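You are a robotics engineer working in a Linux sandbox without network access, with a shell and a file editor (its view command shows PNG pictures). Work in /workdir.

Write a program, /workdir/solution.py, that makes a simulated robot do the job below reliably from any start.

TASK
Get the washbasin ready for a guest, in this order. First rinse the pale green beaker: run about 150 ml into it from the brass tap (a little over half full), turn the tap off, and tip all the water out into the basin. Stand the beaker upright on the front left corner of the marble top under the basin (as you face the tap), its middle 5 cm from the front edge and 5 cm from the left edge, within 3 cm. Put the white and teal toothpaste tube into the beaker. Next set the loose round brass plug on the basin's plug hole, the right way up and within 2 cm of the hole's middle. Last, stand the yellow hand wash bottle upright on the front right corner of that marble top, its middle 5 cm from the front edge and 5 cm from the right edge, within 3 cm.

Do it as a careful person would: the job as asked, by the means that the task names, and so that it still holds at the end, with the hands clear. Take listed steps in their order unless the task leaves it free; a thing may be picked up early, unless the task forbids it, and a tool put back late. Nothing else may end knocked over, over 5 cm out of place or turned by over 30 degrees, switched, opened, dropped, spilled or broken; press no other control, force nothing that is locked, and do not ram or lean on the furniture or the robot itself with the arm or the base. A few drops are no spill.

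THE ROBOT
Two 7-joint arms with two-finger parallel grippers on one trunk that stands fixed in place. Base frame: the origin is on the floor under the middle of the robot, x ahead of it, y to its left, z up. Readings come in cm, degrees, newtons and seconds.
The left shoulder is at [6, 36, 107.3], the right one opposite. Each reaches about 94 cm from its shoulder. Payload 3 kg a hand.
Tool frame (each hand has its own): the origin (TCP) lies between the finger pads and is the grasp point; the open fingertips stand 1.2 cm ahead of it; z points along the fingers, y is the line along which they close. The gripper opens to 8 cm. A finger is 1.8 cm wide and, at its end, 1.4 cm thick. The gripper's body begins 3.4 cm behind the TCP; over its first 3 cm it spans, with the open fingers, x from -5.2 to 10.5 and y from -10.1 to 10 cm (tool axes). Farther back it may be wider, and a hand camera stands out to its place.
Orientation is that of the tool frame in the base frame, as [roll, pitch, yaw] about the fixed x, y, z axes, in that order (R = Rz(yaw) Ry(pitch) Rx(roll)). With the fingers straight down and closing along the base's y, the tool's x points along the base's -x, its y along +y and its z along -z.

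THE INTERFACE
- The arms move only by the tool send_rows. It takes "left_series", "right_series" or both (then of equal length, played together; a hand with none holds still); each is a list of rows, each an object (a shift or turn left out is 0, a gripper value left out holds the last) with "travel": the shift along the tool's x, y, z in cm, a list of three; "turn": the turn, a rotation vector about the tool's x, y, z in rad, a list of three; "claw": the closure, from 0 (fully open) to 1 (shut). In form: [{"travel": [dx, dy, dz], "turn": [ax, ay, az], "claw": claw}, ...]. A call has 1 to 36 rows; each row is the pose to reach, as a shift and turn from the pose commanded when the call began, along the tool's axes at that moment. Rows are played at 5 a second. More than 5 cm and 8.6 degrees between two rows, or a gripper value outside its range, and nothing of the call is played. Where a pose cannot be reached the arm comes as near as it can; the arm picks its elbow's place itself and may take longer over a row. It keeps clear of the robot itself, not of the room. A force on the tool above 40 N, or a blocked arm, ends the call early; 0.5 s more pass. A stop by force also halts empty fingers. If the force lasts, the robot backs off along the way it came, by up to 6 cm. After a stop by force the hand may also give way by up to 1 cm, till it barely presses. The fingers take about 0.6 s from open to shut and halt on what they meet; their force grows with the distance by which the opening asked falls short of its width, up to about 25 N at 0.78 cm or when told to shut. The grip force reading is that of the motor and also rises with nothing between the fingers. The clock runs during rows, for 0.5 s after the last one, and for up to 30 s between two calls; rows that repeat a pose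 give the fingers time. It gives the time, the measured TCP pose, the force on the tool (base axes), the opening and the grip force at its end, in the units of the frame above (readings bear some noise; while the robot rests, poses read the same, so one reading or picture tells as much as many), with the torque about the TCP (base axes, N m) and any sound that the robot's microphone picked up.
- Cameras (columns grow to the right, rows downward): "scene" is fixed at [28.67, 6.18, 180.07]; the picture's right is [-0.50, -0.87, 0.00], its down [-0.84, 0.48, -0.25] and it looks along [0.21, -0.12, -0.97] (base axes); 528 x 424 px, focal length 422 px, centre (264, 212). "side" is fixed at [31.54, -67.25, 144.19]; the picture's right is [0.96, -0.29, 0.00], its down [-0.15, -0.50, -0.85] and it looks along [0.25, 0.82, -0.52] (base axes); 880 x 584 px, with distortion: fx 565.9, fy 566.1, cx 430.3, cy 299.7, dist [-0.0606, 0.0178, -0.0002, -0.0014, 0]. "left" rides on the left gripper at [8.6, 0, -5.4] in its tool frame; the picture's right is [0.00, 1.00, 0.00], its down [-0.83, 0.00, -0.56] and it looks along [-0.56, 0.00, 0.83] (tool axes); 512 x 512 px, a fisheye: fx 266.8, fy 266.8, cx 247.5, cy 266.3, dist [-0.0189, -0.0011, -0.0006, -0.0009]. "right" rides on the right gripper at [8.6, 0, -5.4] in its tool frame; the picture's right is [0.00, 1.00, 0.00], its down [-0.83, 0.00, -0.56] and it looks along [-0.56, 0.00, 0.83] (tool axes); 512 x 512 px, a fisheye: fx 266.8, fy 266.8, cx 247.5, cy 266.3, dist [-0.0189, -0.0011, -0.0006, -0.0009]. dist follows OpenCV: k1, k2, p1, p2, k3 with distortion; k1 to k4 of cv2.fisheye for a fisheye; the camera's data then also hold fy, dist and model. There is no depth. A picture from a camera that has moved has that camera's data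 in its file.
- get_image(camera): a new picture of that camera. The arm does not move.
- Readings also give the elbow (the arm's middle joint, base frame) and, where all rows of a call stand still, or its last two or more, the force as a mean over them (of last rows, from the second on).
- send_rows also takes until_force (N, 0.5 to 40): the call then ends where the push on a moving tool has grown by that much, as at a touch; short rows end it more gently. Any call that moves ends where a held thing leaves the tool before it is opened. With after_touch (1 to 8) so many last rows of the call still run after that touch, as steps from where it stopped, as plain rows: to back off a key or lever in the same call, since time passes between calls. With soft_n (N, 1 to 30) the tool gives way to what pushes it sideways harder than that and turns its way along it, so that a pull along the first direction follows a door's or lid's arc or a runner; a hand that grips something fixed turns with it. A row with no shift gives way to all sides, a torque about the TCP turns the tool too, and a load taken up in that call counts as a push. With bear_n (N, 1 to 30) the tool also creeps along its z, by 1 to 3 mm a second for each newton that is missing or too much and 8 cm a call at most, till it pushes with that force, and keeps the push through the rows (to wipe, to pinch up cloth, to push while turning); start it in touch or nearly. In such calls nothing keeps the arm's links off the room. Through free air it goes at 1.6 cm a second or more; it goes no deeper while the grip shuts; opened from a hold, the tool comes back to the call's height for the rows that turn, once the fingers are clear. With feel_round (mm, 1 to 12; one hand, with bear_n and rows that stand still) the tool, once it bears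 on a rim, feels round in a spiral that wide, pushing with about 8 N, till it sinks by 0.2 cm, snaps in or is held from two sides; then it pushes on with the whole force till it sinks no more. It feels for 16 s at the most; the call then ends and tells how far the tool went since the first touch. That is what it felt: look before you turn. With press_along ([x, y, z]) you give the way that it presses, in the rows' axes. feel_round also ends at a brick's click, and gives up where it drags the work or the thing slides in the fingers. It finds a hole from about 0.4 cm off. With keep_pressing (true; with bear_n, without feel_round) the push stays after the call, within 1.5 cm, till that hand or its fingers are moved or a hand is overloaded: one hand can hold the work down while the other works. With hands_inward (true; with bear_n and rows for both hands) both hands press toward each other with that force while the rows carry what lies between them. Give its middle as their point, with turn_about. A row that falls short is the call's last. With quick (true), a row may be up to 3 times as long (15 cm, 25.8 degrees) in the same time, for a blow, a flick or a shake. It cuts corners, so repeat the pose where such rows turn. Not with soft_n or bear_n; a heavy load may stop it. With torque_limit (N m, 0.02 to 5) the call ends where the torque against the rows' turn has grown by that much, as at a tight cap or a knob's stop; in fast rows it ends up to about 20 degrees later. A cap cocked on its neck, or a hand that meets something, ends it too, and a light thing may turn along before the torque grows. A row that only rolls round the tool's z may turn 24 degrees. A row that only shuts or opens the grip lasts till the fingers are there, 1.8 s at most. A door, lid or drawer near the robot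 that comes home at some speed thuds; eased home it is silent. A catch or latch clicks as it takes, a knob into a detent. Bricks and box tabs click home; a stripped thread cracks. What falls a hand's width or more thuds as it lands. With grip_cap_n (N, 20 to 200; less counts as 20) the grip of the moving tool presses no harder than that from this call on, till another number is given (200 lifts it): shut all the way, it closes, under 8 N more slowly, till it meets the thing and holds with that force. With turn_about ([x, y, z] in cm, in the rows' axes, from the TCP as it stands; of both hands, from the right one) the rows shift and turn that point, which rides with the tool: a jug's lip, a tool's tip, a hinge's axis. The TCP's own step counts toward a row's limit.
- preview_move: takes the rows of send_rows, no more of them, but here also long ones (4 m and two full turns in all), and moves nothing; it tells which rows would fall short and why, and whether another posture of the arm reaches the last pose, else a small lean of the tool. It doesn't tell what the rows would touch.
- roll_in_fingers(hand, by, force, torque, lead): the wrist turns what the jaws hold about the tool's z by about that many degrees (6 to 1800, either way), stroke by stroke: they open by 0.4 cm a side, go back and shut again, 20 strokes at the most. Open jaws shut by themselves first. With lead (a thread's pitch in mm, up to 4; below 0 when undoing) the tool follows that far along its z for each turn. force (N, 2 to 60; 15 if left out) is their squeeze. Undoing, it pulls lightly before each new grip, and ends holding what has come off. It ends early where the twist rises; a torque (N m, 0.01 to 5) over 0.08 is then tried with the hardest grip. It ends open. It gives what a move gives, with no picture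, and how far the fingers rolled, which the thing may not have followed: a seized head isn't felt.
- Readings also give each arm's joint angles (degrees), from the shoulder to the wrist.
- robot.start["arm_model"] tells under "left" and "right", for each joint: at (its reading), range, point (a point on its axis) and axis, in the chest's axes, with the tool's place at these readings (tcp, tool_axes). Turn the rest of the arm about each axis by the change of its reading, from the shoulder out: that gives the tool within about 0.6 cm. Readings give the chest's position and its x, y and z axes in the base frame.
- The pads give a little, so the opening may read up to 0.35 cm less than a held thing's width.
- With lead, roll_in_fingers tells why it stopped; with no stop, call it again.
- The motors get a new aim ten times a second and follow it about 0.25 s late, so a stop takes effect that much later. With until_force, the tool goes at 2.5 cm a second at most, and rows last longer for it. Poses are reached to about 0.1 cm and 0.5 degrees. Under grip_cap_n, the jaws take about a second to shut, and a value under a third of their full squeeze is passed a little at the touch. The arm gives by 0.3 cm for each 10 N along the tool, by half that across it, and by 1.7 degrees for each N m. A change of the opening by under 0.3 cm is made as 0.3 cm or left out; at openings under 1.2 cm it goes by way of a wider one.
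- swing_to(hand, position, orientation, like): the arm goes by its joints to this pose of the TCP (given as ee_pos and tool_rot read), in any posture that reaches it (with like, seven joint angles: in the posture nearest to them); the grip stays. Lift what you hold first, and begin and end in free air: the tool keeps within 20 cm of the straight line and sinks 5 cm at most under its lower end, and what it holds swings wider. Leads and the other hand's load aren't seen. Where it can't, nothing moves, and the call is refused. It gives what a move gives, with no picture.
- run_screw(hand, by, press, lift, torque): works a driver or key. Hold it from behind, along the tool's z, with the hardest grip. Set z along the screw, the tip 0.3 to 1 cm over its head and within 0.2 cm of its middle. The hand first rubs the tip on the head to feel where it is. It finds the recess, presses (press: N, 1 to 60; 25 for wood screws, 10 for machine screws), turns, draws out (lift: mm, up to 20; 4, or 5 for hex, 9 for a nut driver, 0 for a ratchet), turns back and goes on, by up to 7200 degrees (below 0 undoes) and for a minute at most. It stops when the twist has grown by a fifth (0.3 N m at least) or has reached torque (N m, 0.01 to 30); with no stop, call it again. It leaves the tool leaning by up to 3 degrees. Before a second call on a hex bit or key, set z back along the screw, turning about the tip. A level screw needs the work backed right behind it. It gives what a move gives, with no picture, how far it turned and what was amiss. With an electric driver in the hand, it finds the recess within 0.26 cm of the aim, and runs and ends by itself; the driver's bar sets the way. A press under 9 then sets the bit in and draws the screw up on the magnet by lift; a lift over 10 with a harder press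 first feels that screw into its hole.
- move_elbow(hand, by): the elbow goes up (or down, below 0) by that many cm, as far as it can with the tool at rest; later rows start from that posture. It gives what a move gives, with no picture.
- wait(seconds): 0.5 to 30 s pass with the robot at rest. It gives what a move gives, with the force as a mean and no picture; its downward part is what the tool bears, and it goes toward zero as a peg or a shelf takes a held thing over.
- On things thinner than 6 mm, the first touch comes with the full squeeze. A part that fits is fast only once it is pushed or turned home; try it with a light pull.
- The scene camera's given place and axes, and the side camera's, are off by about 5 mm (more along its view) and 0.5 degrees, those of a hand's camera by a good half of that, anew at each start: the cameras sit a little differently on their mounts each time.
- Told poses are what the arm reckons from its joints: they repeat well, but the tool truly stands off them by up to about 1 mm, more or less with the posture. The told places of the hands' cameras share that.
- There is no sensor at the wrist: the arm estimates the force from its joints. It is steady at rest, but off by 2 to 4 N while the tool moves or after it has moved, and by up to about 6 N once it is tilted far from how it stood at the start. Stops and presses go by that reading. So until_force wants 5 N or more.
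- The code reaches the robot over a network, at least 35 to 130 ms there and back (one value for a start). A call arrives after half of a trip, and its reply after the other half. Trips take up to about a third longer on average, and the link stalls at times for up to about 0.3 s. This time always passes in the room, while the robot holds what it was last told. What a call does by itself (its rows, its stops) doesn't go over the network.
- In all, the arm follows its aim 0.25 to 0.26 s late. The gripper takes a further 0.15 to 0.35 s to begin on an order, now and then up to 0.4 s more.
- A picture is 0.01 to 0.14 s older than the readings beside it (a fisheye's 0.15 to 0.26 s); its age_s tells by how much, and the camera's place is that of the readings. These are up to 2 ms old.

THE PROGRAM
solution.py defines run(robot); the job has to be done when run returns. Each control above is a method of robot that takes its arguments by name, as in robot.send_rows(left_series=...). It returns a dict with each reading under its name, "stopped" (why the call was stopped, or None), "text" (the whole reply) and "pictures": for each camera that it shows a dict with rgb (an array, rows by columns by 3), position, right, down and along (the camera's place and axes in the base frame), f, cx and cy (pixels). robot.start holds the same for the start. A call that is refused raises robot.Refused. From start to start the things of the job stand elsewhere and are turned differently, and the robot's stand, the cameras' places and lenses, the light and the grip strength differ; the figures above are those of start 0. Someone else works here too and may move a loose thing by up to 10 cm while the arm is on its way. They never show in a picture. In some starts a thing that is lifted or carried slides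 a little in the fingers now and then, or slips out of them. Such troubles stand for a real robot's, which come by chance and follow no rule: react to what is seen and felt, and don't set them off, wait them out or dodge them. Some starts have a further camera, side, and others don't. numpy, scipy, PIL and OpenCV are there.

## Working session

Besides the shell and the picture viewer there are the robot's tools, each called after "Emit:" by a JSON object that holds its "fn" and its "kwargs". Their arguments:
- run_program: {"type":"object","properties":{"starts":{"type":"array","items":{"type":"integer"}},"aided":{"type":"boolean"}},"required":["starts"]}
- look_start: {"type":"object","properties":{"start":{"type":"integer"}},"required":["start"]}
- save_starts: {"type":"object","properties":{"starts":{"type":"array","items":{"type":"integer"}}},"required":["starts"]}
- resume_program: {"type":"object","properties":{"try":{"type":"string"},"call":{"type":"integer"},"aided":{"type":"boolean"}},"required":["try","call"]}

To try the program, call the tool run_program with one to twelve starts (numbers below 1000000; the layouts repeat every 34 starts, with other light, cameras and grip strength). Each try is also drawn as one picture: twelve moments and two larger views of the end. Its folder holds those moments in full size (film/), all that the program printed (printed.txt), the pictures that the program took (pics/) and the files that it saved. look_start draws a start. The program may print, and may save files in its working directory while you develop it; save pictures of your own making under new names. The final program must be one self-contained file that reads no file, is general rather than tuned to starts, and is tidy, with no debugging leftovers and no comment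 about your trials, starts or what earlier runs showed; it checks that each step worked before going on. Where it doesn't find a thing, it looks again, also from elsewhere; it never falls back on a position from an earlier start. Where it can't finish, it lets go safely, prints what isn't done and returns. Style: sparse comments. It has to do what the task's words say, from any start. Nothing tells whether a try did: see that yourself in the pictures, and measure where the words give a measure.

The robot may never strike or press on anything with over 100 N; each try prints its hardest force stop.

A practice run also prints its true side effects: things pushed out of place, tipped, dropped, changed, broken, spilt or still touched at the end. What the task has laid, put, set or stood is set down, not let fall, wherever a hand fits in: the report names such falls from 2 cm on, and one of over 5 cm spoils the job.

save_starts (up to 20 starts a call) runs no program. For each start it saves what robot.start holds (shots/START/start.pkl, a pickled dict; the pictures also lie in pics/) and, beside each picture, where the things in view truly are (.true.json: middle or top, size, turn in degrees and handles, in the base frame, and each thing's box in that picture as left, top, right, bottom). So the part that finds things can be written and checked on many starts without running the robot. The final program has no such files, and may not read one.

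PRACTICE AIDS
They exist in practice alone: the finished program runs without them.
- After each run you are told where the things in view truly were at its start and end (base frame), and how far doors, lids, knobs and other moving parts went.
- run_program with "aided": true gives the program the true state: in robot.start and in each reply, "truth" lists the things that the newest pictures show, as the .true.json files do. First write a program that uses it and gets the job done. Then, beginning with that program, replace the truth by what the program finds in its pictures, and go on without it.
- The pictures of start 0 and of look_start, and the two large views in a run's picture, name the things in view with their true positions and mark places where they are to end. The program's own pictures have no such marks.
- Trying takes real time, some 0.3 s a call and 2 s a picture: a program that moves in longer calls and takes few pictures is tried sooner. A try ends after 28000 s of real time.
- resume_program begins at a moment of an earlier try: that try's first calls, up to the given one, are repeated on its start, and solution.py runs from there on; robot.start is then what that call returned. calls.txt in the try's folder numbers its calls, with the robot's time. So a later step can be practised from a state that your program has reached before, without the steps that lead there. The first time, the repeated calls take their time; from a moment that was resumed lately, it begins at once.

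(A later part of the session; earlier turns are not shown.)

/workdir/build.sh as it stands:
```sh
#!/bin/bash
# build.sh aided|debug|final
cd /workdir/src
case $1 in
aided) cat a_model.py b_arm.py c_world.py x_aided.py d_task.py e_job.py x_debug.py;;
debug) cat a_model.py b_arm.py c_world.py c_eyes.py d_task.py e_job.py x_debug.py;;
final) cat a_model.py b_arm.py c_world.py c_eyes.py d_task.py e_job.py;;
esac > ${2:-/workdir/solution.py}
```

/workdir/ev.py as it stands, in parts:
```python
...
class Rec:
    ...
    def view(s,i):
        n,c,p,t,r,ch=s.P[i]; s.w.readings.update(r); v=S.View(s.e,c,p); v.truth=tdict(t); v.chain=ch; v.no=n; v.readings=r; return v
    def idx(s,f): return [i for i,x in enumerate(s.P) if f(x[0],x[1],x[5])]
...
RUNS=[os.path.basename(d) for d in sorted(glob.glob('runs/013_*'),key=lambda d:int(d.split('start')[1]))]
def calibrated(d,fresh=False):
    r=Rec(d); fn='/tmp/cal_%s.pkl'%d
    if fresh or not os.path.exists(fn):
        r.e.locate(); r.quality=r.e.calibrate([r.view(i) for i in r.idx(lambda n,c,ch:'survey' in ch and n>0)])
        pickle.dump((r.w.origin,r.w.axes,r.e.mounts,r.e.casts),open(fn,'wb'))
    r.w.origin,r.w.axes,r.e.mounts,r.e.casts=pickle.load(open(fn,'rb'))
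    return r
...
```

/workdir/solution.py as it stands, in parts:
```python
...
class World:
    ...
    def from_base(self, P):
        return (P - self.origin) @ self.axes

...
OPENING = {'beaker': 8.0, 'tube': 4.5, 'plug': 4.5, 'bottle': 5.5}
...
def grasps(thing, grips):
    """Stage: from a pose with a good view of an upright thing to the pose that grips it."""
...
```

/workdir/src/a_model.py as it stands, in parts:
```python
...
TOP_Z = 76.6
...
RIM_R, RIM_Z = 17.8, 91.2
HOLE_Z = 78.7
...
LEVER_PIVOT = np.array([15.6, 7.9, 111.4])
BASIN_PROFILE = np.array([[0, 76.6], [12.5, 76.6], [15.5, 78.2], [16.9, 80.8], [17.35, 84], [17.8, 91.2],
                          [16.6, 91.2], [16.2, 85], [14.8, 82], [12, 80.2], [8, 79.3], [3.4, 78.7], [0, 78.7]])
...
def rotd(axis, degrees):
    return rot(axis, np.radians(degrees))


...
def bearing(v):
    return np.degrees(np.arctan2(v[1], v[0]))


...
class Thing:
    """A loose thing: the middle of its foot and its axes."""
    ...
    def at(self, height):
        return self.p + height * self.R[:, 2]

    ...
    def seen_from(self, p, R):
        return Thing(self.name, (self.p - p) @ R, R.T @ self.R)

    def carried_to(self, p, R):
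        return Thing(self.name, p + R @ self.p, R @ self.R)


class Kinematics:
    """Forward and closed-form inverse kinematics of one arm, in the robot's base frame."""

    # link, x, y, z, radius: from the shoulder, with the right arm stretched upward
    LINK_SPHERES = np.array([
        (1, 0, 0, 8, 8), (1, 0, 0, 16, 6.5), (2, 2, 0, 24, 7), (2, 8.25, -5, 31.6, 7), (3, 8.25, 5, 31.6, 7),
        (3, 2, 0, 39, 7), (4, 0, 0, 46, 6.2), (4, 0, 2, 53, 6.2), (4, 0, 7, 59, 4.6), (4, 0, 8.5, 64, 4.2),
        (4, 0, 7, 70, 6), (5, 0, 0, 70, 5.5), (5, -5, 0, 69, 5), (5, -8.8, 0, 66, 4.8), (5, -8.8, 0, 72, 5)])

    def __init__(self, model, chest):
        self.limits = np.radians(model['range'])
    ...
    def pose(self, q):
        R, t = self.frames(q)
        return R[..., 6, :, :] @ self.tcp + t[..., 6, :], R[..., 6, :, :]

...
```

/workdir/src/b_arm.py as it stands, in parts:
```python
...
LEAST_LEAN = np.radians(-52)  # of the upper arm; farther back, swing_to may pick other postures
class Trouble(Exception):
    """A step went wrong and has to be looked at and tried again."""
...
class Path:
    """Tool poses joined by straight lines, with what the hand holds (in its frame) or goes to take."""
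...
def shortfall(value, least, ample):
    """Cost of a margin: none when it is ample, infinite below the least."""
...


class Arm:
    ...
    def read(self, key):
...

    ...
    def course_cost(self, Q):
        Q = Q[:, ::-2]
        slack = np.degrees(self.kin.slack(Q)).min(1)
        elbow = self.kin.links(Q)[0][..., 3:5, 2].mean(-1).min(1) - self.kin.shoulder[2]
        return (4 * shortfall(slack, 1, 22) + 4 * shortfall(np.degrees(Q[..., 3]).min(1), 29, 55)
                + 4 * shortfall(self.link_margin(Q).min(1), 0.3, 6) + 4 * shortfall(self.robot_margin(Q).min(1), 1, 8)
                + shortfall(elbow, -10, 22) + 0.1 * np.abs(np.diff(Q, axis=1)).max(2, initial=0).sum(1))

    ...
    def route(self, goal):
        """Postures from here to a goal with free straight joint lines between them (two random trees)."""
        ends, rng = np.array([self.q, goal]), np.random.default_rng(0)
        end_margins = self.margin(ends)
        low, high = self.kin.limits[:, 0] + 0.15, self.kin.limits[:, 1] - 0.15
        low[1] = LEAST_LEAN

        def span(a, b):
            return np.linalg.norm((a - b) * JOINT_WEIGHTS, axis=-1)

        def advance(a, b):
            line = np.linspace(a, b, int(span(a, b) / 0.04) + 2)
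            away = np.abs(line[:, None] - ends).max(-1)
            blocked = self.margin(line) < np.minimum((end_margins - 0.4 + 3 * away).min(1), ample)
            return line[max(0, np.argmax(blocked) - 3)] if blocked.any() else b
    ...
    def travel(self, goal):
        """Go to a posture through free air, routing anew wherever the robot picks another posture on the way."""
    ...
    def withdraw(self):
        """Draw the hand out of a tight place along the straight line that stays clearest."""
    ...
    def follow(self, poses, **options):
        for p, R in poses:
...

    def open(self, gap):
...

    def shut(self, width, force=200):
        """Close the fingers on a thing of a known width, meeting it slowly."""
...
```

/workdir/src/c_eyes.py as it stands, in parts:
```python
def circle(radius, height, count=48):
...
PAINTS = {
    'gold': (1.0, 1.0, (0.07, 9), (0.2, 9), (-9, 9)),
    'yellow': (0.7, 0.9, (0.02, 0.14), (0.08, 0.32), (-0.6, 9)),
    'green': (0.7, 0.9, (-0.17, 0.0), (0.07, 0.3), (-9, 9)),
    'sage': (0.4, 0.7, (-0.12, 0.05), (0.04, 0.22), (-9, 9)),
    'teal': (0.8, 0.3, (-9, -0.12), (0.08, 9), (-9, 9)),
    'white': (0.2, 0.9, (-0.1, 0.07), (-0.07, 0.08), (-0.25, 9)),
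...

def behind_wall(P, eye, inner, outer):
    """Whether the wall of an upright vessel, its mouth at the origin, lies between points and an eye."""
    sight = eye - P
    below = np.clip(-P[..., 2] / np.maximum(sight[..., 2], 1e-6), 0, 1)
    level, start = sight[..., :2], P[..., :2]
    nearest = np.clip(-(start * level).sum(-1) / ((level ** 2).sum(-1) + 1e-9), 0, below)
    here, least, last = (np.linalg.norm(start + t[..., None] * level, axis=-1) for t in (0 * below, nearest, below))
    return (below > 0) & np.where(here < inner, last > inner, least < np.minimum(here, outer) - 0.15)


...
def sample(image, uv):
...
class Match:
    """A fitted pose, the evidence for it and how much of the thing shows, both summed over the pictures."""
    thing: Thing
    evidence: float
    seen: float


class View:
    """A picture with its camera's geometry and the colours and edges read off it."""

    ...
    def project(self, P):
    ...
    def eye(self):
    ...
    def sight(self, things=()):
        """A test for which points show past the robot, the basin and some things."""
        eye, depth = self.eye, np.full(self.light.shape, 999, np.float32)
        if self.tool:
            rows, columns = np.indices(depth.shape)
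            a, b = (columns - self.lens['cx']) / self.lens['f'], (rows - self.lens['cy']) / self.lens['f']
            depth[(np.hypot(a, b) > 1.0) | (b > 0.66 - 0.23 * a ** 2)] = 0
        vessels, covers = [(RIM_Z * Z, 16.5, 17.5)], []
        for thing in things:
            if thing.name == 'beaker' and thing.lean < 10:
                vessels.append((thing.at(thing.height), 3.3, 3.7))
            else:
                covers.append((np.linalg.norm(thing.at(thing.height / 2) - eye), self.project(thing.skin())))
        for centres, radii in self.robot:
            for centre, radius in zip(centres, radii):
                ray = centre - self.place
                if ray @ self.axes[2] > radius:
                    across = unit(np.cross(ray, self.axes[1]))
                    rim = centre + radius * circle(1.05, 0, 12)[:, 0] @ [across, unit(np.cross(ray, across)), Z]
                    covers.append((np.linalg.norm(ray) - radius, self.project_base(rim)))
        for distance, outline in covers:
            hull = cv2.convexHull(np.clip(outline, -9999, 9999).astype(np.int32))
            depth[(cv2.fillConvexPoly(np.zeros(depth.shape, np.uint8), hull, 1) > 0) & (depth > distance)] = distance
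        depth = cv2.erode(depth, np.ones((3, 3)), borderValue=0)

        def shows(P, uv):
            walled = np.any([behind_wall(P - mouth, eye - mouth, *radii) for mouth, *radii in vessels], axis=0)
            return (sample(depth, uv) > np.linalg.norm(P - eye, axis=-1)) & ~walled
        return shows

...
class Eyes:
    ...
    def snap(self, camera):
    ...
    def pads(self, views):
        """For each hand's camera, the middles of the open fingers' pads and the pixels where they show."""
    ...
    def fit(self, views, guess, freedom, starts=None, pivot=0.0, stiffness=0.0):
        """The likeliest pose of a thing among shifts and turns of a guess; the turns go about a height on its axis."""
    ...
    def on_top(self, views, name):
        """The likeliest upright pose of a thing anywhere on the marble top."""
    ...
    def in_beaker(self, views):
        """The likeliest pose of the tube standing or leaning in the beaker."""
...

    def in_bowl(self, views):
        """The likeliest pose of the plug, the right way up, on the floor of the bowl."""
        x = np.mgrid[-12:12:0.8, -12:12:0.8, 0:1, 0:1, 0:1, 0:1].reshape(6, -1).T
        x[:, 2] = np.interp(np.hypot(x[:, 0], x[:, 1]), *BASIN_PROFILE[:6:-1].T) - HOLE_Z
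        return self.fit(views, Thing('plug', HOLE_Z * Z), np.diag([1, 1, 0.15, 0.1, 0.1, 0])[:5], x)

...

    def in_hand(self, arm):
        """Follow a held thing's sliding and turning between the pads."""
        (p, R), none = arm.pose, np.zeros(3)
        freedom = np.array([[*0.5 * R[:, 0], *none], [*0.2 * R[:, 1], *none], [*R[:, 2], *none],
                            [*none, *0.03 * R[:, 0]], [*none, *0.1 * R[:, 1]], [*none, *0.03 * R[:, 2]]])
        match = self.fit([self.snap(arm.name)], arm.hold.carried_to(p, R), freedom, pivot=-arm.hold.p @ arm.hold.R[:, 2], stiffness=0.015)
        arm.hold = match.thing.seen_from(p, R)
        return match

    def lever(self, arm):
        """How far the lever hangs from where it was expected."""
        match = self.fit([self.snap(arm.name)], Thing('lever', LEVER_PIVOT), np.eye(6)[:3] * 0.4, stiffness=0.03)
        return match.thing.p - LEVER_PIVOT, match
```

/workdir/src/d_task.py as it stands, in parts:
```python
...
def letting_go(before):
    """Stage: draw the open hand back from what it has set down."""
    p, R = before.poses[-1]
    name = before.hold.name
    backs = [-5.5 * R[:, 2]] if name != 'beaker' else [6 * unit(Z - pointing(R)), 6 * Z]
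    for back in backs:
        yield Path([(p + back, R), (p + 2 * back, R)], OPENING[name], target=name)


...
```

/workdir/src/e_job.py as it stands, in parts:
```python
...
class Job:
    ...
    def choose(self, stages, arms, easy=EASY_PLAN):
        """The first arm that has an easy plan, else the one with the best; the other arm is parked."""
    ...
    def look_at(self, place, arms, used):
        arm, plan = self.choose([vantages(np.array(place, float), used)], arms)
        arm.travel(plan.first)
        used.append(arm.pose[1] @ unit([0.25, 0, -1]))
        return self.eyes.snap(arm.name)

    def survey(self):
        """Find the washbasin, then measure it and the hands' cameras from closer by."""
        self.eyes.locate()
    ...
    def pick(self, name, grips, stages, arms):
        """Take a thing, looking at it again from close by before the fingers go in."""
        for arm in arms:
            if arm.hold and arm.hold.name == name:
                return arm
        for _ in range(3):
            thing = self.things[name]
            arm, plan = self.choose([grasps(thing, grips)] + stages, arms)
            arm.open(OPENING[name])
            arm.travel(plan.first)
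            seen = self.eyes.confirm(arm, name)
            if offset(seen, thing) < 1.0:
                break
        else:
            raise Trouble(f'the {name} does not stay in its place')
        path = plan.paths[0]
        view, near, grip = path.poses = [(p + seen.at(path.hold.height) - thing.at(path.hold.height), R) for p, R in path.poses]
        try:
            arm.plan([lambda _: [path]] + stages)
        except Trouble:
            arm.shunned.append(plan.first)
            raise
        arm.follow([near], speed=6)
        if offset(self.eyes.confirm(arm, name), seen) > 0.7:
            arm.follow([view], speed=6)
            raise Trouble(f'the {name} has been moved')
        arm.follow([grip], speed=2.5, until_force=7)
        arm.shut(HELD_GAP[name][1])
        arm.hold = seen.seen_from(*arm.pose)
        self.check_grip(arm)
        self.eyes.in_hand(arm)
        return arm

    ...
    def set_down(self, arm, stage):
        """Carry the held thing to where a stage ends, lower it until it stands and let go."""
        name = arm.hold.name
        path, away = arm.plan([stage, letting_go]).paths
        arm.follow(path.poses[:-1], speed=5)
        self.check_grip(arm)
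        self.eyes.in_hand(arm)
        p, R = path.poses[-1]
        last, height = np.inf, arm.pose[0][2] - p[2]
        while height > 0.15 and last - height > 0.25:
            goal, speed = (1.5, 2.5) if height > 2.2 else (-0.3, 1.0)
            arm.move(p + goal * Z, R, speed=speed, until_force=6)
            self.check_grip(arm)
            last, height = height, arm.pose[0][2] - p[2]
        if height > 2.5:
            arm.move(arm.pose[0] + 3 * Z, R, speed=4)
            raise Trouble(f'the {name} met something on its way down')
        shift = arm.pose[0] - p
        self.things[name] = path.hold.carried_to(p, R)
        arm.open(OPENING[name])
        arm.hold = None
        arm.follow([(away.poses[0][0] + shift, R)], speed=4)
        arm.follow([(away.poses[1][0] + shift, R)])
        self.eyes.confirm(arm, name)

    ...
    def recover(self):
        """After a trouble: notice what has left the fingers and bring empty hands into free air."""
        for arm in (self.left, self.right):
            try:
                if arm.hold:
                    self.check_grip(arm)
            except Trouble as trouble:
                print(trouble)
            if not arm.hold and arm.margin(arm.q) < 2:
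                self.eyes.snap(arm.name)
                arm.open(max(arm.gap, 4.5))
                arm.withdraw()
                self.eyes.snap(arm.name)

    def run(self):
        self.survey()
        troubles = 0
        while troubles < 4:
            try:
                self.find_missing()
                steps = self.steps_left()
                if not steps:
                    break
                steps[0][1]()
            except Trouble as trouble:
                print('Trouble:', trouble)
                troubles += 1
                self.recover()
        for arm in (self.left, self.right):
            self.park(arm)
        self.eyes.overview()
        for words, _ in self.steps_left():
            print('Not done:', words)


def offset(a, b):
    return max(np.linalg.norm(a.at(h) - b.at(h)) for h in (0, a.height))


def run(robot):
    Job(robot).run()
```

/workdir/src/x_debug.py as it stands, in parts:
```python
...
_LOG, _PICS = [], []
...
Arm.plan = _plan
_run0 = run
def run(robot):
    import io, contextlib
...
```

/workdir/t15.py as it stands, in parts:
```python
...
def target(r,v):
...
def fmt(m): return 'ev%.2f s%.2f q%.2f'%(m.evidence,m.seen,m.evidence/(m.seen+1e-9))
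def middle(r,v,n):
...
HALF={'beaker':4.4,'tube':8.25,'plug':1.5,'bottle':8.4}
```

View /workdir/v/a.png

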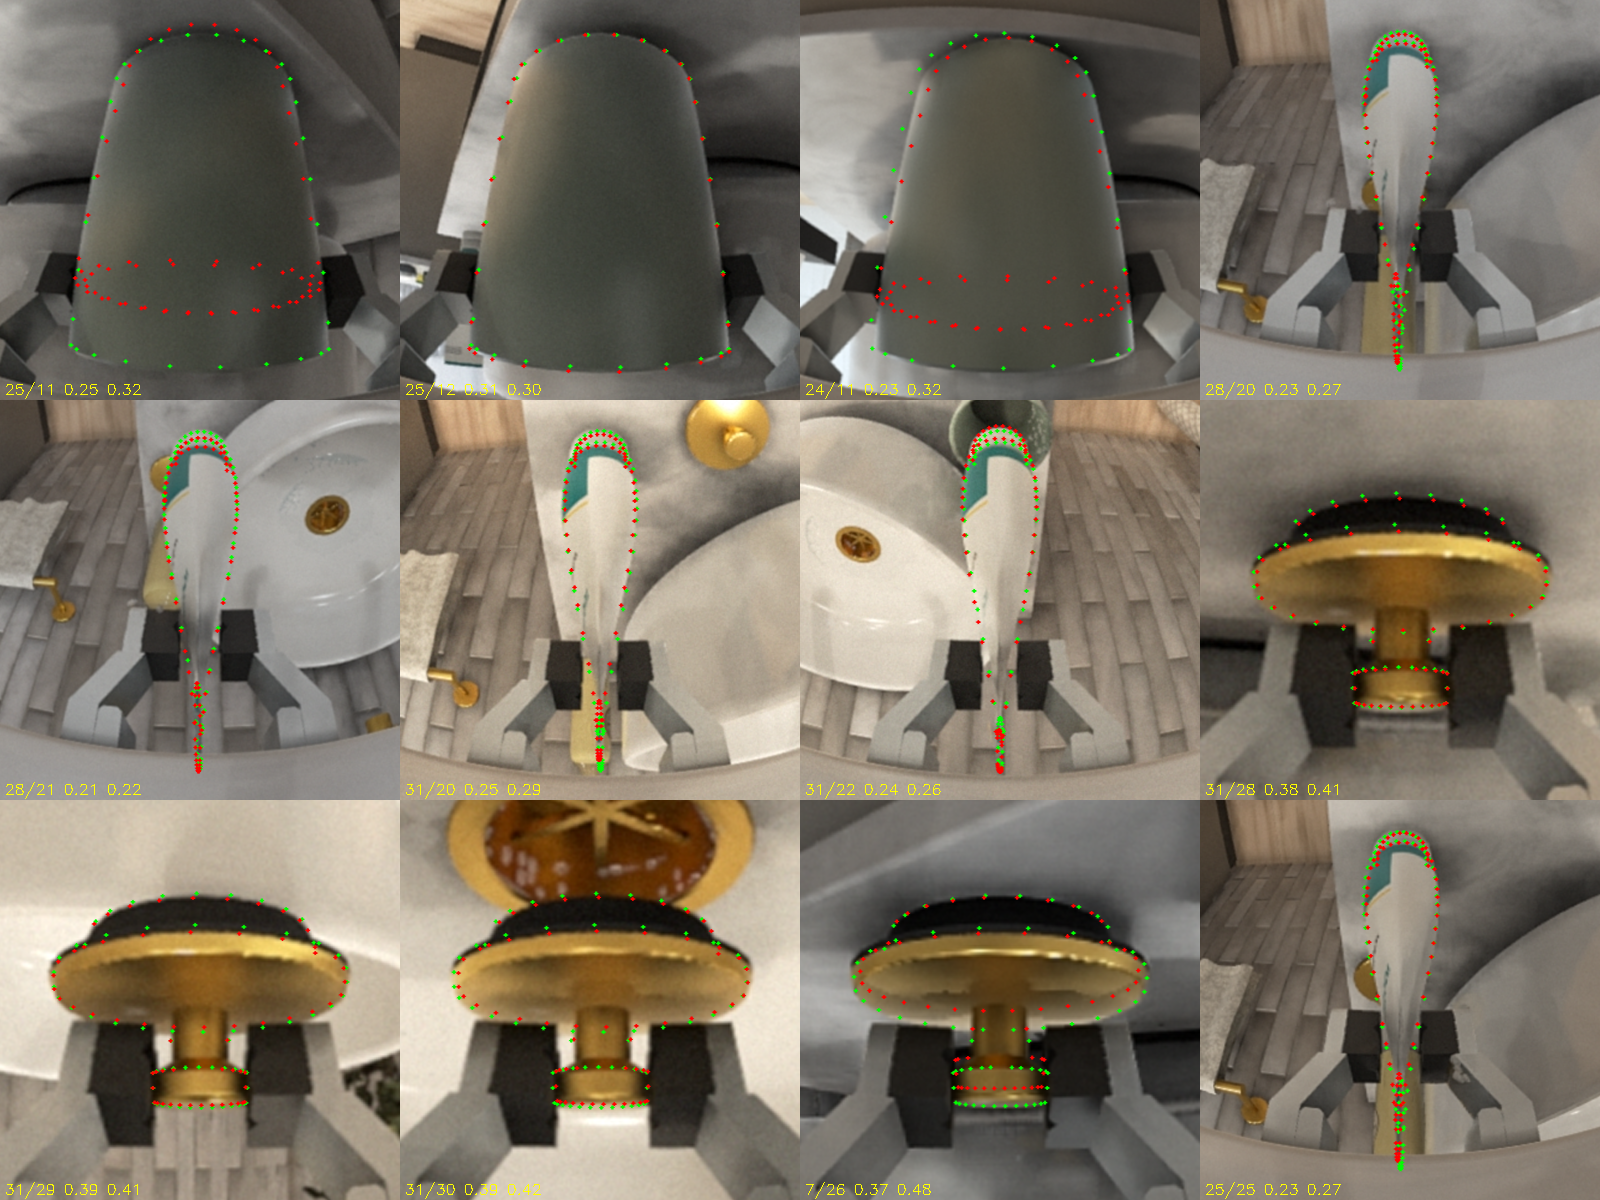

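```bash
cd /workdir && python3 - <<'EOF'
s=open('src/c_eyes.py').read()
s=s.replace("""    'gold': (1.0, 1.0,""","""    'gold': (1.0, 0.8,""")
s=s.replace("""    'green': (0.7, 0.9, (-0.17, 0.0), (0.07, 0.3), (-9, 9)),
    'sage': (0.4, 0.7, (-0.12, 0.05), (0.04, 0.22), (-9, 9)),
""","""    'green': (0.8, 0.7, (-0.17, 0.03), (0.05, 0.3), (-9, 9)),
""").replace("'sage'","'green'")
a=s.index("    def in_hand(self"); b=s.index("    def lever(self")
s=s[:a]+'''    def in_hand(self, arm):
        """Notice a held thing's sliding and turning between the pads."""
        (p, R), none, views = arm.pose, np.zeros(3), [self.snap(arm.name)]
        freedom = np.array([[*0.5 * R[:, 0], *none], [*0.2 * R[:, 1], *none], [*R[:, 2], *none],
                            [*none, *0.03 * R[:, 0]], [*none, *0.1 * R[:, 1]], [*none, *0.03 * R[:, 2]]])
        thing, pivot = arm.hold.carried_to(p, R), -arm.hold.p @ arm.hold.R[:, 2]
        still, slid = (self.fit(views, thing, scale * freedom, pivot=pivot, stiffness=0.015) for scale in (0.15, 1))
        if slid.evidence > still.evidence + 0.05:
            arm.hold = slid.thing.seen_from(p, R)
        return still, slid

'''+s[b:]
open('src/c_eyes.py','w').write(s)
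EOF
cat > t21.py <<'EOF'
from t15 import *
for d in RUNS[int(sys.argv[1])::2]:
    r=calibrated(d); s='%2d'%r.n
    for i in r.idx(lambda n,c,ch:'in_hand' in ch):
        v=r.view(i); arm=getattr(r.job,v.camera); n,T=target(r,v); r.w.things.update(T)
        for a in r.e.arms: a.hold=None if a is not arm else a.hold
        if v.chain[2]=='pick':
            t=T[n]; arm.hold=t.seen_from(*arm.pose); s+='\n   '+n
        n=arm.hold.name; c,tilt=middle(r,v,n); t0=arm.hold.carried_to(*arm.pose); r.e.snap=lambda c:v
        a,m=r.e.in_hand(arm); R=arm.pose[1]; gain=m.evidence-a.evidence; e0=np.linalg.norm(t0.at(HALF[n])-c)
        s+=' | %.2f'%gain
        if gain>.05 or e0>.45: s+=' [%d %.1f>%.1f %.0f>%.0f/%.0f]'%(i,e0,np.linalg.norm(m.thing.at(HALF[n])-c),t0.lean,m.thing.lean,tilt)
    print(s.replace('\n  ',''))
EOF
(python3 t21.py 0 > /tmp/a0 2>&1 & python3 t21.py 1 > /tmp/a1 2>&1; wait); cat /tmp/a0 /tmp/a1
```

```text
 4 beaker | -0.00 | -0.00 | -0.00 | 0.01 | 0.02 tube | 0.04 | 0.05 [21 0.1>0.2 0>0/0] | 0.01 plug | 0.02 | 0.04 | 0.03 bottle | 0.04 | 0.03
 7 beaker | 0.10 [11 0.0>0.1 0>0/0] | -0.02 | 0.00 | 0.01 | 0.01 tube | 0.02 | 0.04 | 0.02 [22 0.5>0.5 0>1/1] plug | 0.05 plug | 0.01 | 0.45 [35 0.7>0.3 0>3/0] | 0.01 bottle | 0.02 | 0.02
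16
23 beaker | 0.00 | -0.00 | 0.01 | 0.03 | 0.02 tube | 0.03 | 0.01 | 0.02 plug | 0.04 | 0.03 | 0.04 bottle | 0.00 | 0.00
25 beaker | -0.05 | -0.00 beaker | 0.02 | 0.04 | 0.02 | 0.05 | 0.02 tube | 0.05 [25 0.0>0.5 0>1/0] | 0.05 [26 1.2>0.1 1>1/3] | 0.02 [27 0.5>0.3 1>2/3] plug | 0.02 plug | 0.03 | 0.02 | 0.05 bottle | 0.01 | 0.01
31 beaker | 0.00 | -0.00 | -0.02 | -0.00 | 0.00 tube | 0.02 | 0.01 | 0.01 plug | 0.03 | 0.02 | 0.03 bottle | 0.00 | 0.02
 5 beaker | 0.12 [11 0.0>0.1 0>1/1] | -0.00 | 0.01 | 0.00 | 0.01 tube | 0.04 | 0.03 | 0.06 [22 0.1>0.4 0>2/0] plug | 0.05 | 0.03 | 0.01 bottle | 0.00 | 0.01
 9 beaker | -0.00 | 0.00 | 0.03 | -0.01 | 0.01 tube | 0.03 | 0.05 | 0.01 plug | 0.05 | 0.06 [27 0.1>0.1 0>2/1] | 0.02 bottle | 0.03 | 0.01
18 beaker | 0.02 | 0.02 | 0.05 | 0.05 | 0.00 tube | 0.04 | 0.06 [21 0.1>0.4 0>0/0] | 0.05 plug | 0.06 [26 0.0>0.1 0>3/0] | 0.02 | 0.02 bottle | 0.04 | 0.01
24 beaker | 0.09 [11 0.0>0.2 0>1/1] | 0.04 beaker | -0.00 | 0.04 | 0.12 [18 0.6>0.5 0>1/5] | 0.14 [20 0.7>0.2 1>1/3] | 0.03 tube | 0.03 | 0.04 | 0.06 [27 1.0>0.4 0>2/1] plug | 0.05 | 0.03 | 0.02 bottle | 0.01 | 0.01
28 beaker | 0.02 | 0.14 [12 0.3>0.2 0>1/2] | 0.00 | 0.15 [15 0.5>0.1 1>2/1] | -0.00 tube | 0.04 | 0.02 | 0.02 plug | 0.01 | 0.02 | 0.02 bottle | 0.04 | 0.02
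33 beaker | 0.01 | 0.01 | 0.02 | 0.02 | 0.00 tube | 0.01 | 0.06 [21 0.2>0.4 0>0/0] | 0.04 plug | 0.02 | 0.05 [27 0.1>0.2 0>3/0] | 0.02 bottle | 0.02 | 0.05 [33 0.1>0.0 0>1/0]
```

```bash
cd /workdir && python3 - <<'EOF'
s=open('src/c_eyes.py').read()
s=s.replace('''def behind_wall(P, eye, inner, outer):
    """Whether the wall of an upright vessel, its mouth at the origin, lies between points and an eye."""''','''def behind_wall(P, eye, inner, outer, gloom):
    """Whether an upright vessel with its mouth at the origin hides points from an eye; it is dark from some depth on."""''')
s=s.replace("np.where(here < inner, last > inner,","np.where(here < inner, (last > inner) | (P[..., 2] < -gloom),")
s=s.replace("[(RIM_Z * Z, 16.5, 17.5)]","[(RIM_Z * Z, 16.5, 17.5, 20)]").replace("3.3, 3.7))","3.3, 3.7, 3.7))")
s=s.replace("*radii) for mouth, *radii in vessels]","*size) for mouth, *size in vessels]")
s=s.replace('''    evidence: float
    seen: float
''','''    evidence: float
    seen: float

    def beats(self, least):
        return self.evidence > max(least, 0.2 * self.seen)
''')
a=s.index("    def in_bowl(self"); b=s.index("    def in_hand(self")
s=s[:a]+'''    def hole_is_covered(self, views):
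        """The open drain is much darker inside than its brass ring; only the hands' cameras show that well."""
        parts, shades = [np.concatenate([circle(r, HOLE_Z, 16)[:, 0] for r in radii]) for radii in ((1.2, 1.6, 2), (2.75,))], []
        for view in views:
            shows = view.sight()
            if view.tool and all(shows(P, view.project(P)).mean() > 0.8 for P in parts):
                shades.append(np.subtract(*(np.median(sample(view.light, view.project(P))) for P in parts)))
        return bool(shades) and np.median(shades) > -0.25

    def in_bowl(self, views):
        """The likeliest pose of the plug, the right way up, on the floor of the bowl."""
        covered = self.hole_is_covered(views)
        x = np.mgrid[-12:12:0.8, -12:12:0.8, 0:1, 0:1, 0:1, 0:1].reshape(6, -1).T
        reach = np.hypot(x[:, 0], x[:, 1])
        x[:, 2] = np.interp(reach, *BASIN_PROFILE[:6:-1].T) - HOLE_Z
        match = self.fit(views, Thing('plug', HOLE_Z * Z), np.diag([1, 1, 0.15, 0.1, 0.1, 0])[:5], x[reach < 2 if covered else reach > 6])
        if not covered and np.hypot(*match.thing.p[:2]) < 4:
            match.evidence = 0
        return match

    def anywhere(self, views, name):
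        matches = [self.on_top(views, name)]
        if name == 'tube' and 'beaker' in self.world.things:
            matches.append(self.in_beaker(views))
        if name == 'plug':
            matches.append(self.in_bowl(views))
        return max(matches, key=lambda match: match.evidence)

    def search(self, views):
        """Add to the known things those that some pictures show clearly."""
        for name in ('beaker', 'bottle', 'plug', 'tube'):
            if name not in self.world.things:
                match = self.anywhere(views, name)
                if match.beats(0.3):
                    self.world.things[name] = match.thing

    def confirm(self, arm, name, within):
        """Look at a thing from where a hand is; it counts as lost unless it shows near its known place."""
        views, known = [self.snap(arm.name)], self.world.things.pop(name)
        match = self.anywhere(views, name)
        if known.p[2] < TOP_Z + 0.3:
            near = self.fit(views, known, np.diag([1, 1, 0, 0, 0, 0.25])[[0, 1, 5]], stiffness=0.06)
            match = near if near.evidence > match.evidence - 0.1 else match
        self.last = match
        if not match.beats(0.1) or offset(match.thing, known) > within:
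            raise Trouble(f'the {name} is not where it was')
        self.world.things[name] = match.thing
        return match.thing

'''+s[b:]
s=s.replace("        return still, slid\n","        self.last = still, slid\n")
s=s.replace("        return match.thing.p - LEVER_PIVOT, match\n","""        if not match.beats(0.2):
            raise Trouble('the lever does not show')
        return match.thing.p - LEVER_PIVOT
""")
open('src/c_eyes.py','w').write(s)

s=open('src/e_job.py').read()
a=s.index("        for _ in range(3):\n            thing = self.things[name]"); b=s.index("        arm.follow([grip], speed=2.5, until_force=7)\n        arm.shut(HELD")
s=s[:a]+'''        thing = self.things[name]
        arm, plan = self.choose([grasps(thing, grips)] + stages, arms)
        arm.open(OPENING[name])
        try:
            arm.travel(plan.first)
        except Halted:
            arm.shunned.append(plan.first)
            raise
        path = plan.paths[0]
        planned = path.poses
        for leg, speed in ((1, 6), (2, 2.5)):
            seen = self.eyes.confirm(arm, name, 1.5)
            path.poses = [(p + seen.at(path.hold.height) - thing.at(path.hold.height), R) for p, R in planned[leg:]]
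            try:
                arm.plan([lambda _: [path]] + stages)
                arm.follow(path.poses[:1], speed=speed, **{'until_force': 7} if leg == 2 else {})
            except Trouble:
                arm.shunned.append(plan.first)
                raise
'''+s[b+len("        arm.follow([grip], speed=2.5, until_force=7)\n"):]
s=s.replace("""        arm.follow([(away.poses[1][0] + shift, R)])
        self.eyes.confirm(arm, name)""","""        arm.follow([(away.poses[1][0] + shift, R)])
        self.eyes.confirm(arm, name, 8)""")
s=s.replace("""                self.eyes.snap(arm.name)
                arm.open(max(arm.gap, 4.5))
                arm.withdraw()
                self.eyes.snap(arm.name)""","""                arm.open(max(arm.gap, 4.5))
                arm.withdraw()""")
s=s.replace("while troubles < 4","while troubles < 7")
s=s.replace("""

def offset(a, b):
    return max(np.linalg.norm(a.at(h) - b.at(h)) for h in (0, a.height))
""","")
open('src/e_job.py','w').write(s)
s=open('src/a_model.py').read()
s=s.replace("""

class Kinematics:""","""

def offset(a, b):
    return max(np.linalg.norm(a.at(h) - b.at(h)) for h in (0, a.height))


class Kinematics:""")
open('src/a_model.py','w').write(s)
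s=open('src/b_arm.py').read()
s=s.replace("""4 * shortfall(np.degrees(Q[..., 3]).min(1), 29, 55)
""","""4 * shortfall(np.degrees(Q[..., 3]).min(1), 29, 55)
                + 3 * shortfall(-np.degrees(Q[..., 3]).max(1), -168, -158)
""")
s=s.replace("        low[1] = LEAST_LEAN\n","        low[1], high[3] = LEAST_LEAN, np.radians(165)\n")
open('src/b_arm.py','w').write(s)

s=open('src/x_debug.py').read()
s=s.replace("_run0 = run\n",'''_NAME = {'beaker': 'rinsing beaker', 'tube': 'toothpaste tube', 'plug': 'basin plug', 'bottle': 'hand wash bottle'}
def _err(world, thing):
    t = _PICS[-1][3] if _PICS else None
    t = {x['name']: x for x in (t['things'] if isinstance(t, dict) else t or [])}.get(_NAME[thing.name])
    s = '%s lean %.0f' % (thing.p.round(1), thing.lean)
    if not t: return s, 0
    d = thing.at({'bottle': 8.4}.get(thing.name, thing.height / 2)) - world.from_base(np.array(t['centre']))
    return s + ' err %s true tilt %s' % (d.round(1), t['tilt']), np.linalg.norm(d)
def _m(m): return 'ev%.2f s%.2f' % (m.evidence, m.seen)
if hasattr(Eyes, 'fit'):
    _fit0, _any0, _conf0, _in0, _cal0, _lev0 = Eyes.fit, Eyes.anywhere, Eyes.confirm, Eyes.in_hand, Eyes.calibrate, Eyes.lever
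    def _fit(self, views, guess, *a, **k):
        m = _fit0(self, views, guess, *a, **k); _FITS.append(m); return m
    _FITS = []
    def _any(self, views, name):
        m = _any0(self, views, name); print('   any', name, len(views), _m(m), _err(self.world, m.thing)[0]); return m
    def _conf(self, arm, name, *a):
        try: t = _conf0(self, arm, name, *a)
        finally: print('   last fit', name, _m(_FITS[-1]), _err(self.world, _FITS[-1].thing)[0], 'pic', len(_PICS) - 1)
        s, e = _err(self.world, t)
        if e > 0.6: print('OFF', name, s)
        return t
    def _in(self, arm):
        h = arm.hold; _in0(self, arm); s, e = _err(self.world, arm.hold.carried_to(*arm.pose))
        print('HELD_OFF' if e > 1 else 'SLID' if offset(h, arm.hold) > 1.1 else '   held', h.name, s, '%.1f' % offset(h, arm.hold), _m(_FITS[-2]), _m(_FITS[-1]), 'pic', len(_PICS) - 1)
    def _cal(self, views):
        print('   calibrated', _cal0(self, views), self.world.origin, bearing(self.world.axes[:, 0]))
    def _lev(self, arm):
        s = _lev0(self, arm); print('   lever', s); return s
    Eyes.fit, Eyes.anywhere, Eyes.confirm, Eyes.in_hand, Eyes.calibrate, Eyes.lever = _fit, _any, _conf, _in, _cal, _lev
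_run0 = run
''')
open('src/x_debug.py','w').write(s)
EOF
./build.sh debug && python3 -c "import ast;ast.parse(open('solution.py').read())" && python3 - <<'EOF'
import os; os.chdir('/workdir')
import sys; sys.path.insert(0,'.')
from t15 import *
for d in RUNS[:6]:
    r=calibrated(d); V=[r.view(i) for i in r.idx(lambda n,c,ch:'survey' in ch and n>0)]
    t=time.time(); r.e.search(V); s='%d %.1fs %d'%(r.n,time.time()-t,len(r.w.things))
    for i in r.idx(lambda n,c,ch:'confirm' in ch):
        v=r.view(i); n,T=target(r,v); r.w.things.update(T); r.e.snap=lambda c:v
        if 'put_tube' in v.chain and 'set_down' in v.chain: n='tube'
        try: t=r.e.confirm(getattr(r.job,v.camera),n,8); s+=' | %s %.1f %.2f'%(n[:2],S.offset(t,T[n]),r.e.last.evidence)
        except S.Trouble: s+=' | %s LOST %s'%(n,fmt(r.e.last))
    print(s)
EOF
```

```text
4 9.1s 4 | be 0.1 0.51 | be 0.0 0.50 | be 0.1 0.37 | tu 0.0 0.18 | tu 0.2 0.22 | tu 0.3 0.13 | pl 0.1 0.54 | pl 0.1 0.49 | pl 0.9 0.45 | bo 0.2 0.37 | bo 0.1 0.37 | bo 0.1 0.43
5 9.6s 4 | be 0.1 0.50 | be 0.1 0.48 | be 0.1 0.36 | tu 0.3 0.27 | tu 0.2 0.29 | tu 0.5 0.14 | pl 0.3 0.51 | pl 0.1 0.55 | pl 0.8 0.46 | bo 0.0 0.39 | bo 0.1 0.41 | bo 0.0 0.40
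7 10.2s 4 | be 0.2 0.52 | be 0.1 0.48 | be 0.2 0.31 | tu 0.2 0.20 | tu 0.1 0.22 | tu 0.3 0.11 | pl 0.0 0.52 | pl 0.0 0.54 | pl 0.1 0.53 | pl 0.1 0.53 | pl 0.3 0.48 | bo 0.1 0.41 | bo 0.1 0.40 | bo 0.0 0.46
9 9.9s 4 | be 0.0 0.50 | be 0.1 0.50 | be 0.1 0.51 | tu 0.2 0.25 | tu 0.2 0.26 | tu 1.4 0.14 | pl 0.2 0.53 | pl 0.1 0.54 | pl 1.0 0.46 | bo 0.2 0.53 | bo 0.1 0.50 | bo 0.1 0.49
16 10.0s 4 | be 0.2 0.52 | be 0.1 0.53 | be 0.2 0.52 | be 0.2 0.52
18 10.5s 4 | be 0.1 0.51 | be 0.2 0.49 | be 0.1 0.28 | tu 0.1 0.24 | tu 0.2 0.26 | tube LOST ev0.10 s0.39 q0.24 | pl 0.2 0.54 | pl 0.1 0.55 | pl 0.9 0.45 | bo 0.1 0.39 | bo 0.1 0.41 | bo 0.1 0.41
```

```bash
cd /workdir && python3 - <<'EOF'
s=open('src/c_eyes.py').read()
s=s.replace('''    def beats(self, least):
        return self.evidence > max(least, 0.2 * self.seen)
''','''    def beats(self, least, share):
        return self.evidence > max(least, share * self.seen)
''').replace("match.beats(0.3)","match.beats(0.3, 0.2)").replace("match.beats(0.1)","match.beats(0.08, 0.15)").replace("match.beats(0.2)","match.beats(0.2, 0.2)")
open('src/c_eyes.py','w').write(s)
s=open('src/d_task.py').read()
s=s.replace('''    """Stage: draw the open hand back from what it has set down."""''','''    """Stage: draw the open hand back from what it has set down; turned, its camera sees the flat tube's face."""''')
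s=s.replace('''        yield Path([(p + back, R), (p + 2 * back, R)], OPENING[name], target=name)
''','''        for turn in (-45, 45) if name == 'tube' else (0,):
            yield Path([(p + back, R), (p + 2 * back, rotd(Z, turn) @ R)], OPENING[name], target=name)
''')
open('src/d_task.py','w').write(s)
s=open('src/e_job.py').read()
s=s.replace("""        arm.follow([(away.poses[0][0] + shift, R)], speed=4)
        arm.follow([(away.poses[1][0] + shift, R)])
""","""        for (p, R), speed in zip(away.poses, (4, 12)):
            arm.follow([(p + shift, R)], speed=speed)
""")
open('src/e_job.py','w').write(s)
EOF
./build.sh debug
```

```text
(no output)
```

Emit:
{"fn": "run_program", "kwargs": {"starts": [102,118,127,128], "aided": true}}

```text
start 102: the program ran to its end; ended at 408 s after 184 calls; force stops 0; side effects: none; picture: runs/014_start102/film.png
truly, at the start (base frame, cm): rinsing beaker middle [47.5, 13.0, 81.0], turned -178.0 degrees; basin middle [65.4, -0.6, 83.9], turned 0.0 degrees; vanity top middle [64.6, -1.1, 76.0], turned 0.0 degrees; toothpaste tube middle [49.0, -20.0, 84.8], turned 0.0 degrees; basin plug middle [59.0, -21.0, 78.1], turned 0.0 degrees; plug hole top [65.4, -0.6, 78.7], turned 0.0 degrees; hand wash bottle middle [78.6, -19.1, 85.0], turned -84.0 degrees; bottle cap middle [78.6, -19.1, 93.0], turned -84.0 degrees; temperature knob middle [82.0, 7.3, 112.2], turned to 0.0 degrees (shut -45.0, open 45.0); tap lever middle [81.0, 7.3, 107.1], turned to 0.0 degrees (shut 0.0, open 48.0)
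truly, at the end (base frame, cm): rinsing beaker middle [49.1, 17.3, 81.0], turned 173.0 degrees; basin middle [65.4, -0.6, 83.9], turned 0.0 degrees; vanity top middle [64.6, -1.1, 76.0], turned 0.0 degrees; toothpaste tube middle [49.0, 17.2, 85.3], turned 0.0 degrees; basin plug middle [65.4, -0.6, 80.2], turned -29.0 degrees; plug hole top [65.4, -0.6, 78.7], turned 0.0 degrees; hand wash bottle middle [49.3, -19.5, 85.0], turned -84.0 degrees
truly, parts that move: temperature knob turns from -45 (shut) to 45 (open) degrees: 0 at the start, -0.3 to 0.8 on the way, 0.8 at the end; tap lever turns from 0 (shut) to 48 (open) degrees: 0 at the start, 0 to 9.5 on the way, -0 at the end; vanity drawer slides from 0 (shut) to 300 (open) mm: 0 at the start, 0 to 0 on the way, 0 at the end
FILLED 13.9 150

start 118: the program ran to its end; ended at 383 s after 173 calls; force stops 0; side effects: none; picture: runs/014_start118/film.png
truly, at the start (base frame, cm): rinsing beaker middle [39.8, 30.2, 81.0], turned 45.0 degrees; basin middle [60.8, 24.6, 83.9], turned 45.0 degrees; vanity top middle [60.6, 23.7, 76.0], turned 45.0 degrees; toothpaste tube middle [62.9, -0.7, 84.8], turned 45.0 degrees; basin plug middle [70.7, 5.7, 78.1], turned 45.0 degrees; plug hole top [60.8, 24.6, 78.7], turned 45.0 degrees; hand wash bottle middle [82.4, 19.9, 85.0], turned -125.0 degrees; temperature knob middle [66.9, 41.9, 112.2], turned to 0.0 degrees (shut -45.0, open 45.0); tap lever middle [66.3, 41.2, 107.1], turned to 0.0 degrees (shut 0.0, open 48.0)
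truly, at the end (base frame, cm): rinsing beaker middle [36.9, 25.8, 81.0], turned 46.0 degrees; basin middle [60.8, 24.6, 83.9], turned 45.0 degrees; vanity top middle [60.6, 23.7, 76.0], turned 45.0 degrees; toothpaste tube middle [36.9, 25.8, 85.3], turned 44.0 degrees; basin plug middle [70.7, 5.7, 78.1], turned 45.0 degrees; plug hole top [60.8, 24.6, 78.7], turned 45.0 degrees; hand wash bottle middle [82.4, 19.9, 85.0], turned -125.0 degrees; temperature knob middle [66.9, 41.9, 112.2], turned to 0.9 degrees (shut -45.0, open 45.0); tap lever middle [66.2, 41.3, 107.1], turned to -0.0 degrees (shut 0.0, open 48.0)
truly, parts that move: temperature knob turns from -45 (shut) to 45 (open) degrees: 0 at the start, 0 to 0.9 on the way, 0.9 at the end; tap lever turns from 0 (shut) to 48 (open) degrees: 0 at the start, 0 to 10 on the way, -0 at the end; vanity drawer slides from 0 (shut) to 300 (open) mm: 0 at the start, 0 to 0 on the way, 0 at the end
0 | OFF tube [-15.8   9.9  76.6] lean 0 err [ 0.2 -7.7 -0.5] true tilt 0 | Trouble: no arm finds a free way | Trouble: no arm finds a free way | Trouble: no arm finds a free way | Trouble: no arm finds a free way | Trouble: no arm finds a free way | Trouble: no arm finds a free way | Not done: put the tube into the beaker | Not done: set the plug on the plug hole | Not done: stand the bottle on the front right corner

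start 127: the program ran to its end; ended at 423 s after 187 calls; force stops 0; side effects: none; picture: runs/014_start127/film.png
truly, at the start (base frame, cm): rinsing beaker middle [32.7, 16.0, 81.0], turned 45.0 degrees; basin middle [53.7, 10.5, 83.9], turned 45.0 degrees; vanity top middle [53.5, 9.5, 76.0], turned 45.0 degrees; toothpaste tube middle [55.9, -14.9, 84.8], turned 45.0 degrees; basin plug middle [63.6, -8.5, 78.1], turned 45.0 degrees; plug hole top [53.7, 10.5, 78.7], turned 45.0 degrees; hand wash bottle middle [72.1, 1.3, 85.0], turned 57.0 degrees; temperature knob middle [59.9, 27.7, 112.2], turned to 0.0 degrees (shut -45.0, open 45.0); tap lever middle [59.2, 27.1, 107.1], turned to 0.0 degrees (shut 0.0, open 48.0); bottle cap middle [72.1, 1.3, 93.0], turned 57.0 degrees
truly, at the end (base frame, cm): rinsing beaker middle [29.7, 11.6, 81.0], turned 29.0 degrees; basin middle [53.7, 10.5, 83.9], turned 45.0 degrees; vanity top middle [53.5, 9.5, 76.0], turned 45.0 degrees; toothpaste tube middle [29.8, 11.9, 85.3], turned 44.0 degrees; basin plug middle [53.8, 10.5, 80.2], turned 45.0 degrees; plug hole top [53.7, 10.5, 78.7], turned 45.0 degrees; hand wash bottle middle [55.9, -14.3, 85.0], turned 57.0 degrees; temperature knob middle [59.9, 27.7, 112.2], turned to 0.4 degrees (shut -45.0, open 45.0); tap lever middle [59.2, 27.1, 107.1], turned to -0.0 degrees (shut 0.0, open 48.0)
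truly, parts that move: temperature knob turns from -45 (shut) to 45 (open) degrees: 0 at the start, -0.3 to 0.4 on the way, 0.4 at the end; tap lever turns from 0 (shut) to 48 (open) degrees: 0 at the start, 0 to 10.2 on the way, -0 at the end; vanity drawer slides from 0 (shut) to 300 (open) mm: 0 at the start, 0 to 0 on the way, 0 at the end
FILLED 14.7 150

start 128: the program ran to its end; ended at 464 s after 217 calls; force stops 0; side effects: none; picture: runs/014_start128/film.png
truly, at the start (base frame, cm): rinsing beaker middle [27.4, 11.0, 81.0], turned 129.0 degrees; basin middle [53.7, 10.5, 83.9], turned 45.0 degrees; vanity top middle [53.5, 9.5, 76.0], turned 45.0 degrees; toothpaste tube middle [56.7, -14.9, 84.8], turned 132.0 degrees; basin plug middle [63.6, -8.5, 78.1], turned 45.0 degrees; plug hole top [53.7, 10.5, 78.7], turned 45.0 degrees; hand wash bottle middle [73.2, 2.5, 85.0], turned 38.0 degrees; temperature knob middle [59.9, 27.7, 112.2], turned to 0.0 degrees (shut -45.0, open 45.0); tap lever middle [59.2, 27.1, 107.1], turned to 0.0 degrees (shut 0.0, open 48.0); bottle cap middle [73.2, 2.5, 93.0], turned 38.0 degrees
truly, at the end (base frame, cm): rinsing beaker middle [29.8, 11.6, 81.0], turned 99.0 degrees; basin middle [53.7, 10.5, 83.9], turned 45.0 degrees; vanity top middle [53.5, 9.5, 76.0], turned 45.0 degrees; toothpaste tube middle [29.8, 11.6, 85.3], turned 132.0 degrees; basin plug middle [53.7, 10.5, 80.2], turned 44.0 degrees; plug hole top [53.7, 10.5, 78.7], turned 45.0 degrees; hand wash bottle middle [55.8, -14.2, 85.0], turned 53.0 degrees; temperature knob middle [59.9, 27.7, 112.2], turned to 0.2 degrees (shut -45.0, open 45.0); tap lever middle [59.2, 27.1, 107.1], turned to -0.0 degrees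 (shut 0.0, open 48.0)
truly, parts that move: temperature knob turns from -45 (shut) to 45 (open) degrees: 0 at the start, -0.5 to 0.2 on the way, 0.2 at the end; tap lever turns from 0 (shut) to 48 (open) degrees: 0 at the start, 0 to 9.4 on the way, -0 at the end; vanity drawer slides from 0 (shut) to 300 (open) mm: 0 at the start, 0 to 0 on the way, 0 at the end
FILLED 12.0 149 | Trouble: the tube is not where it was
```

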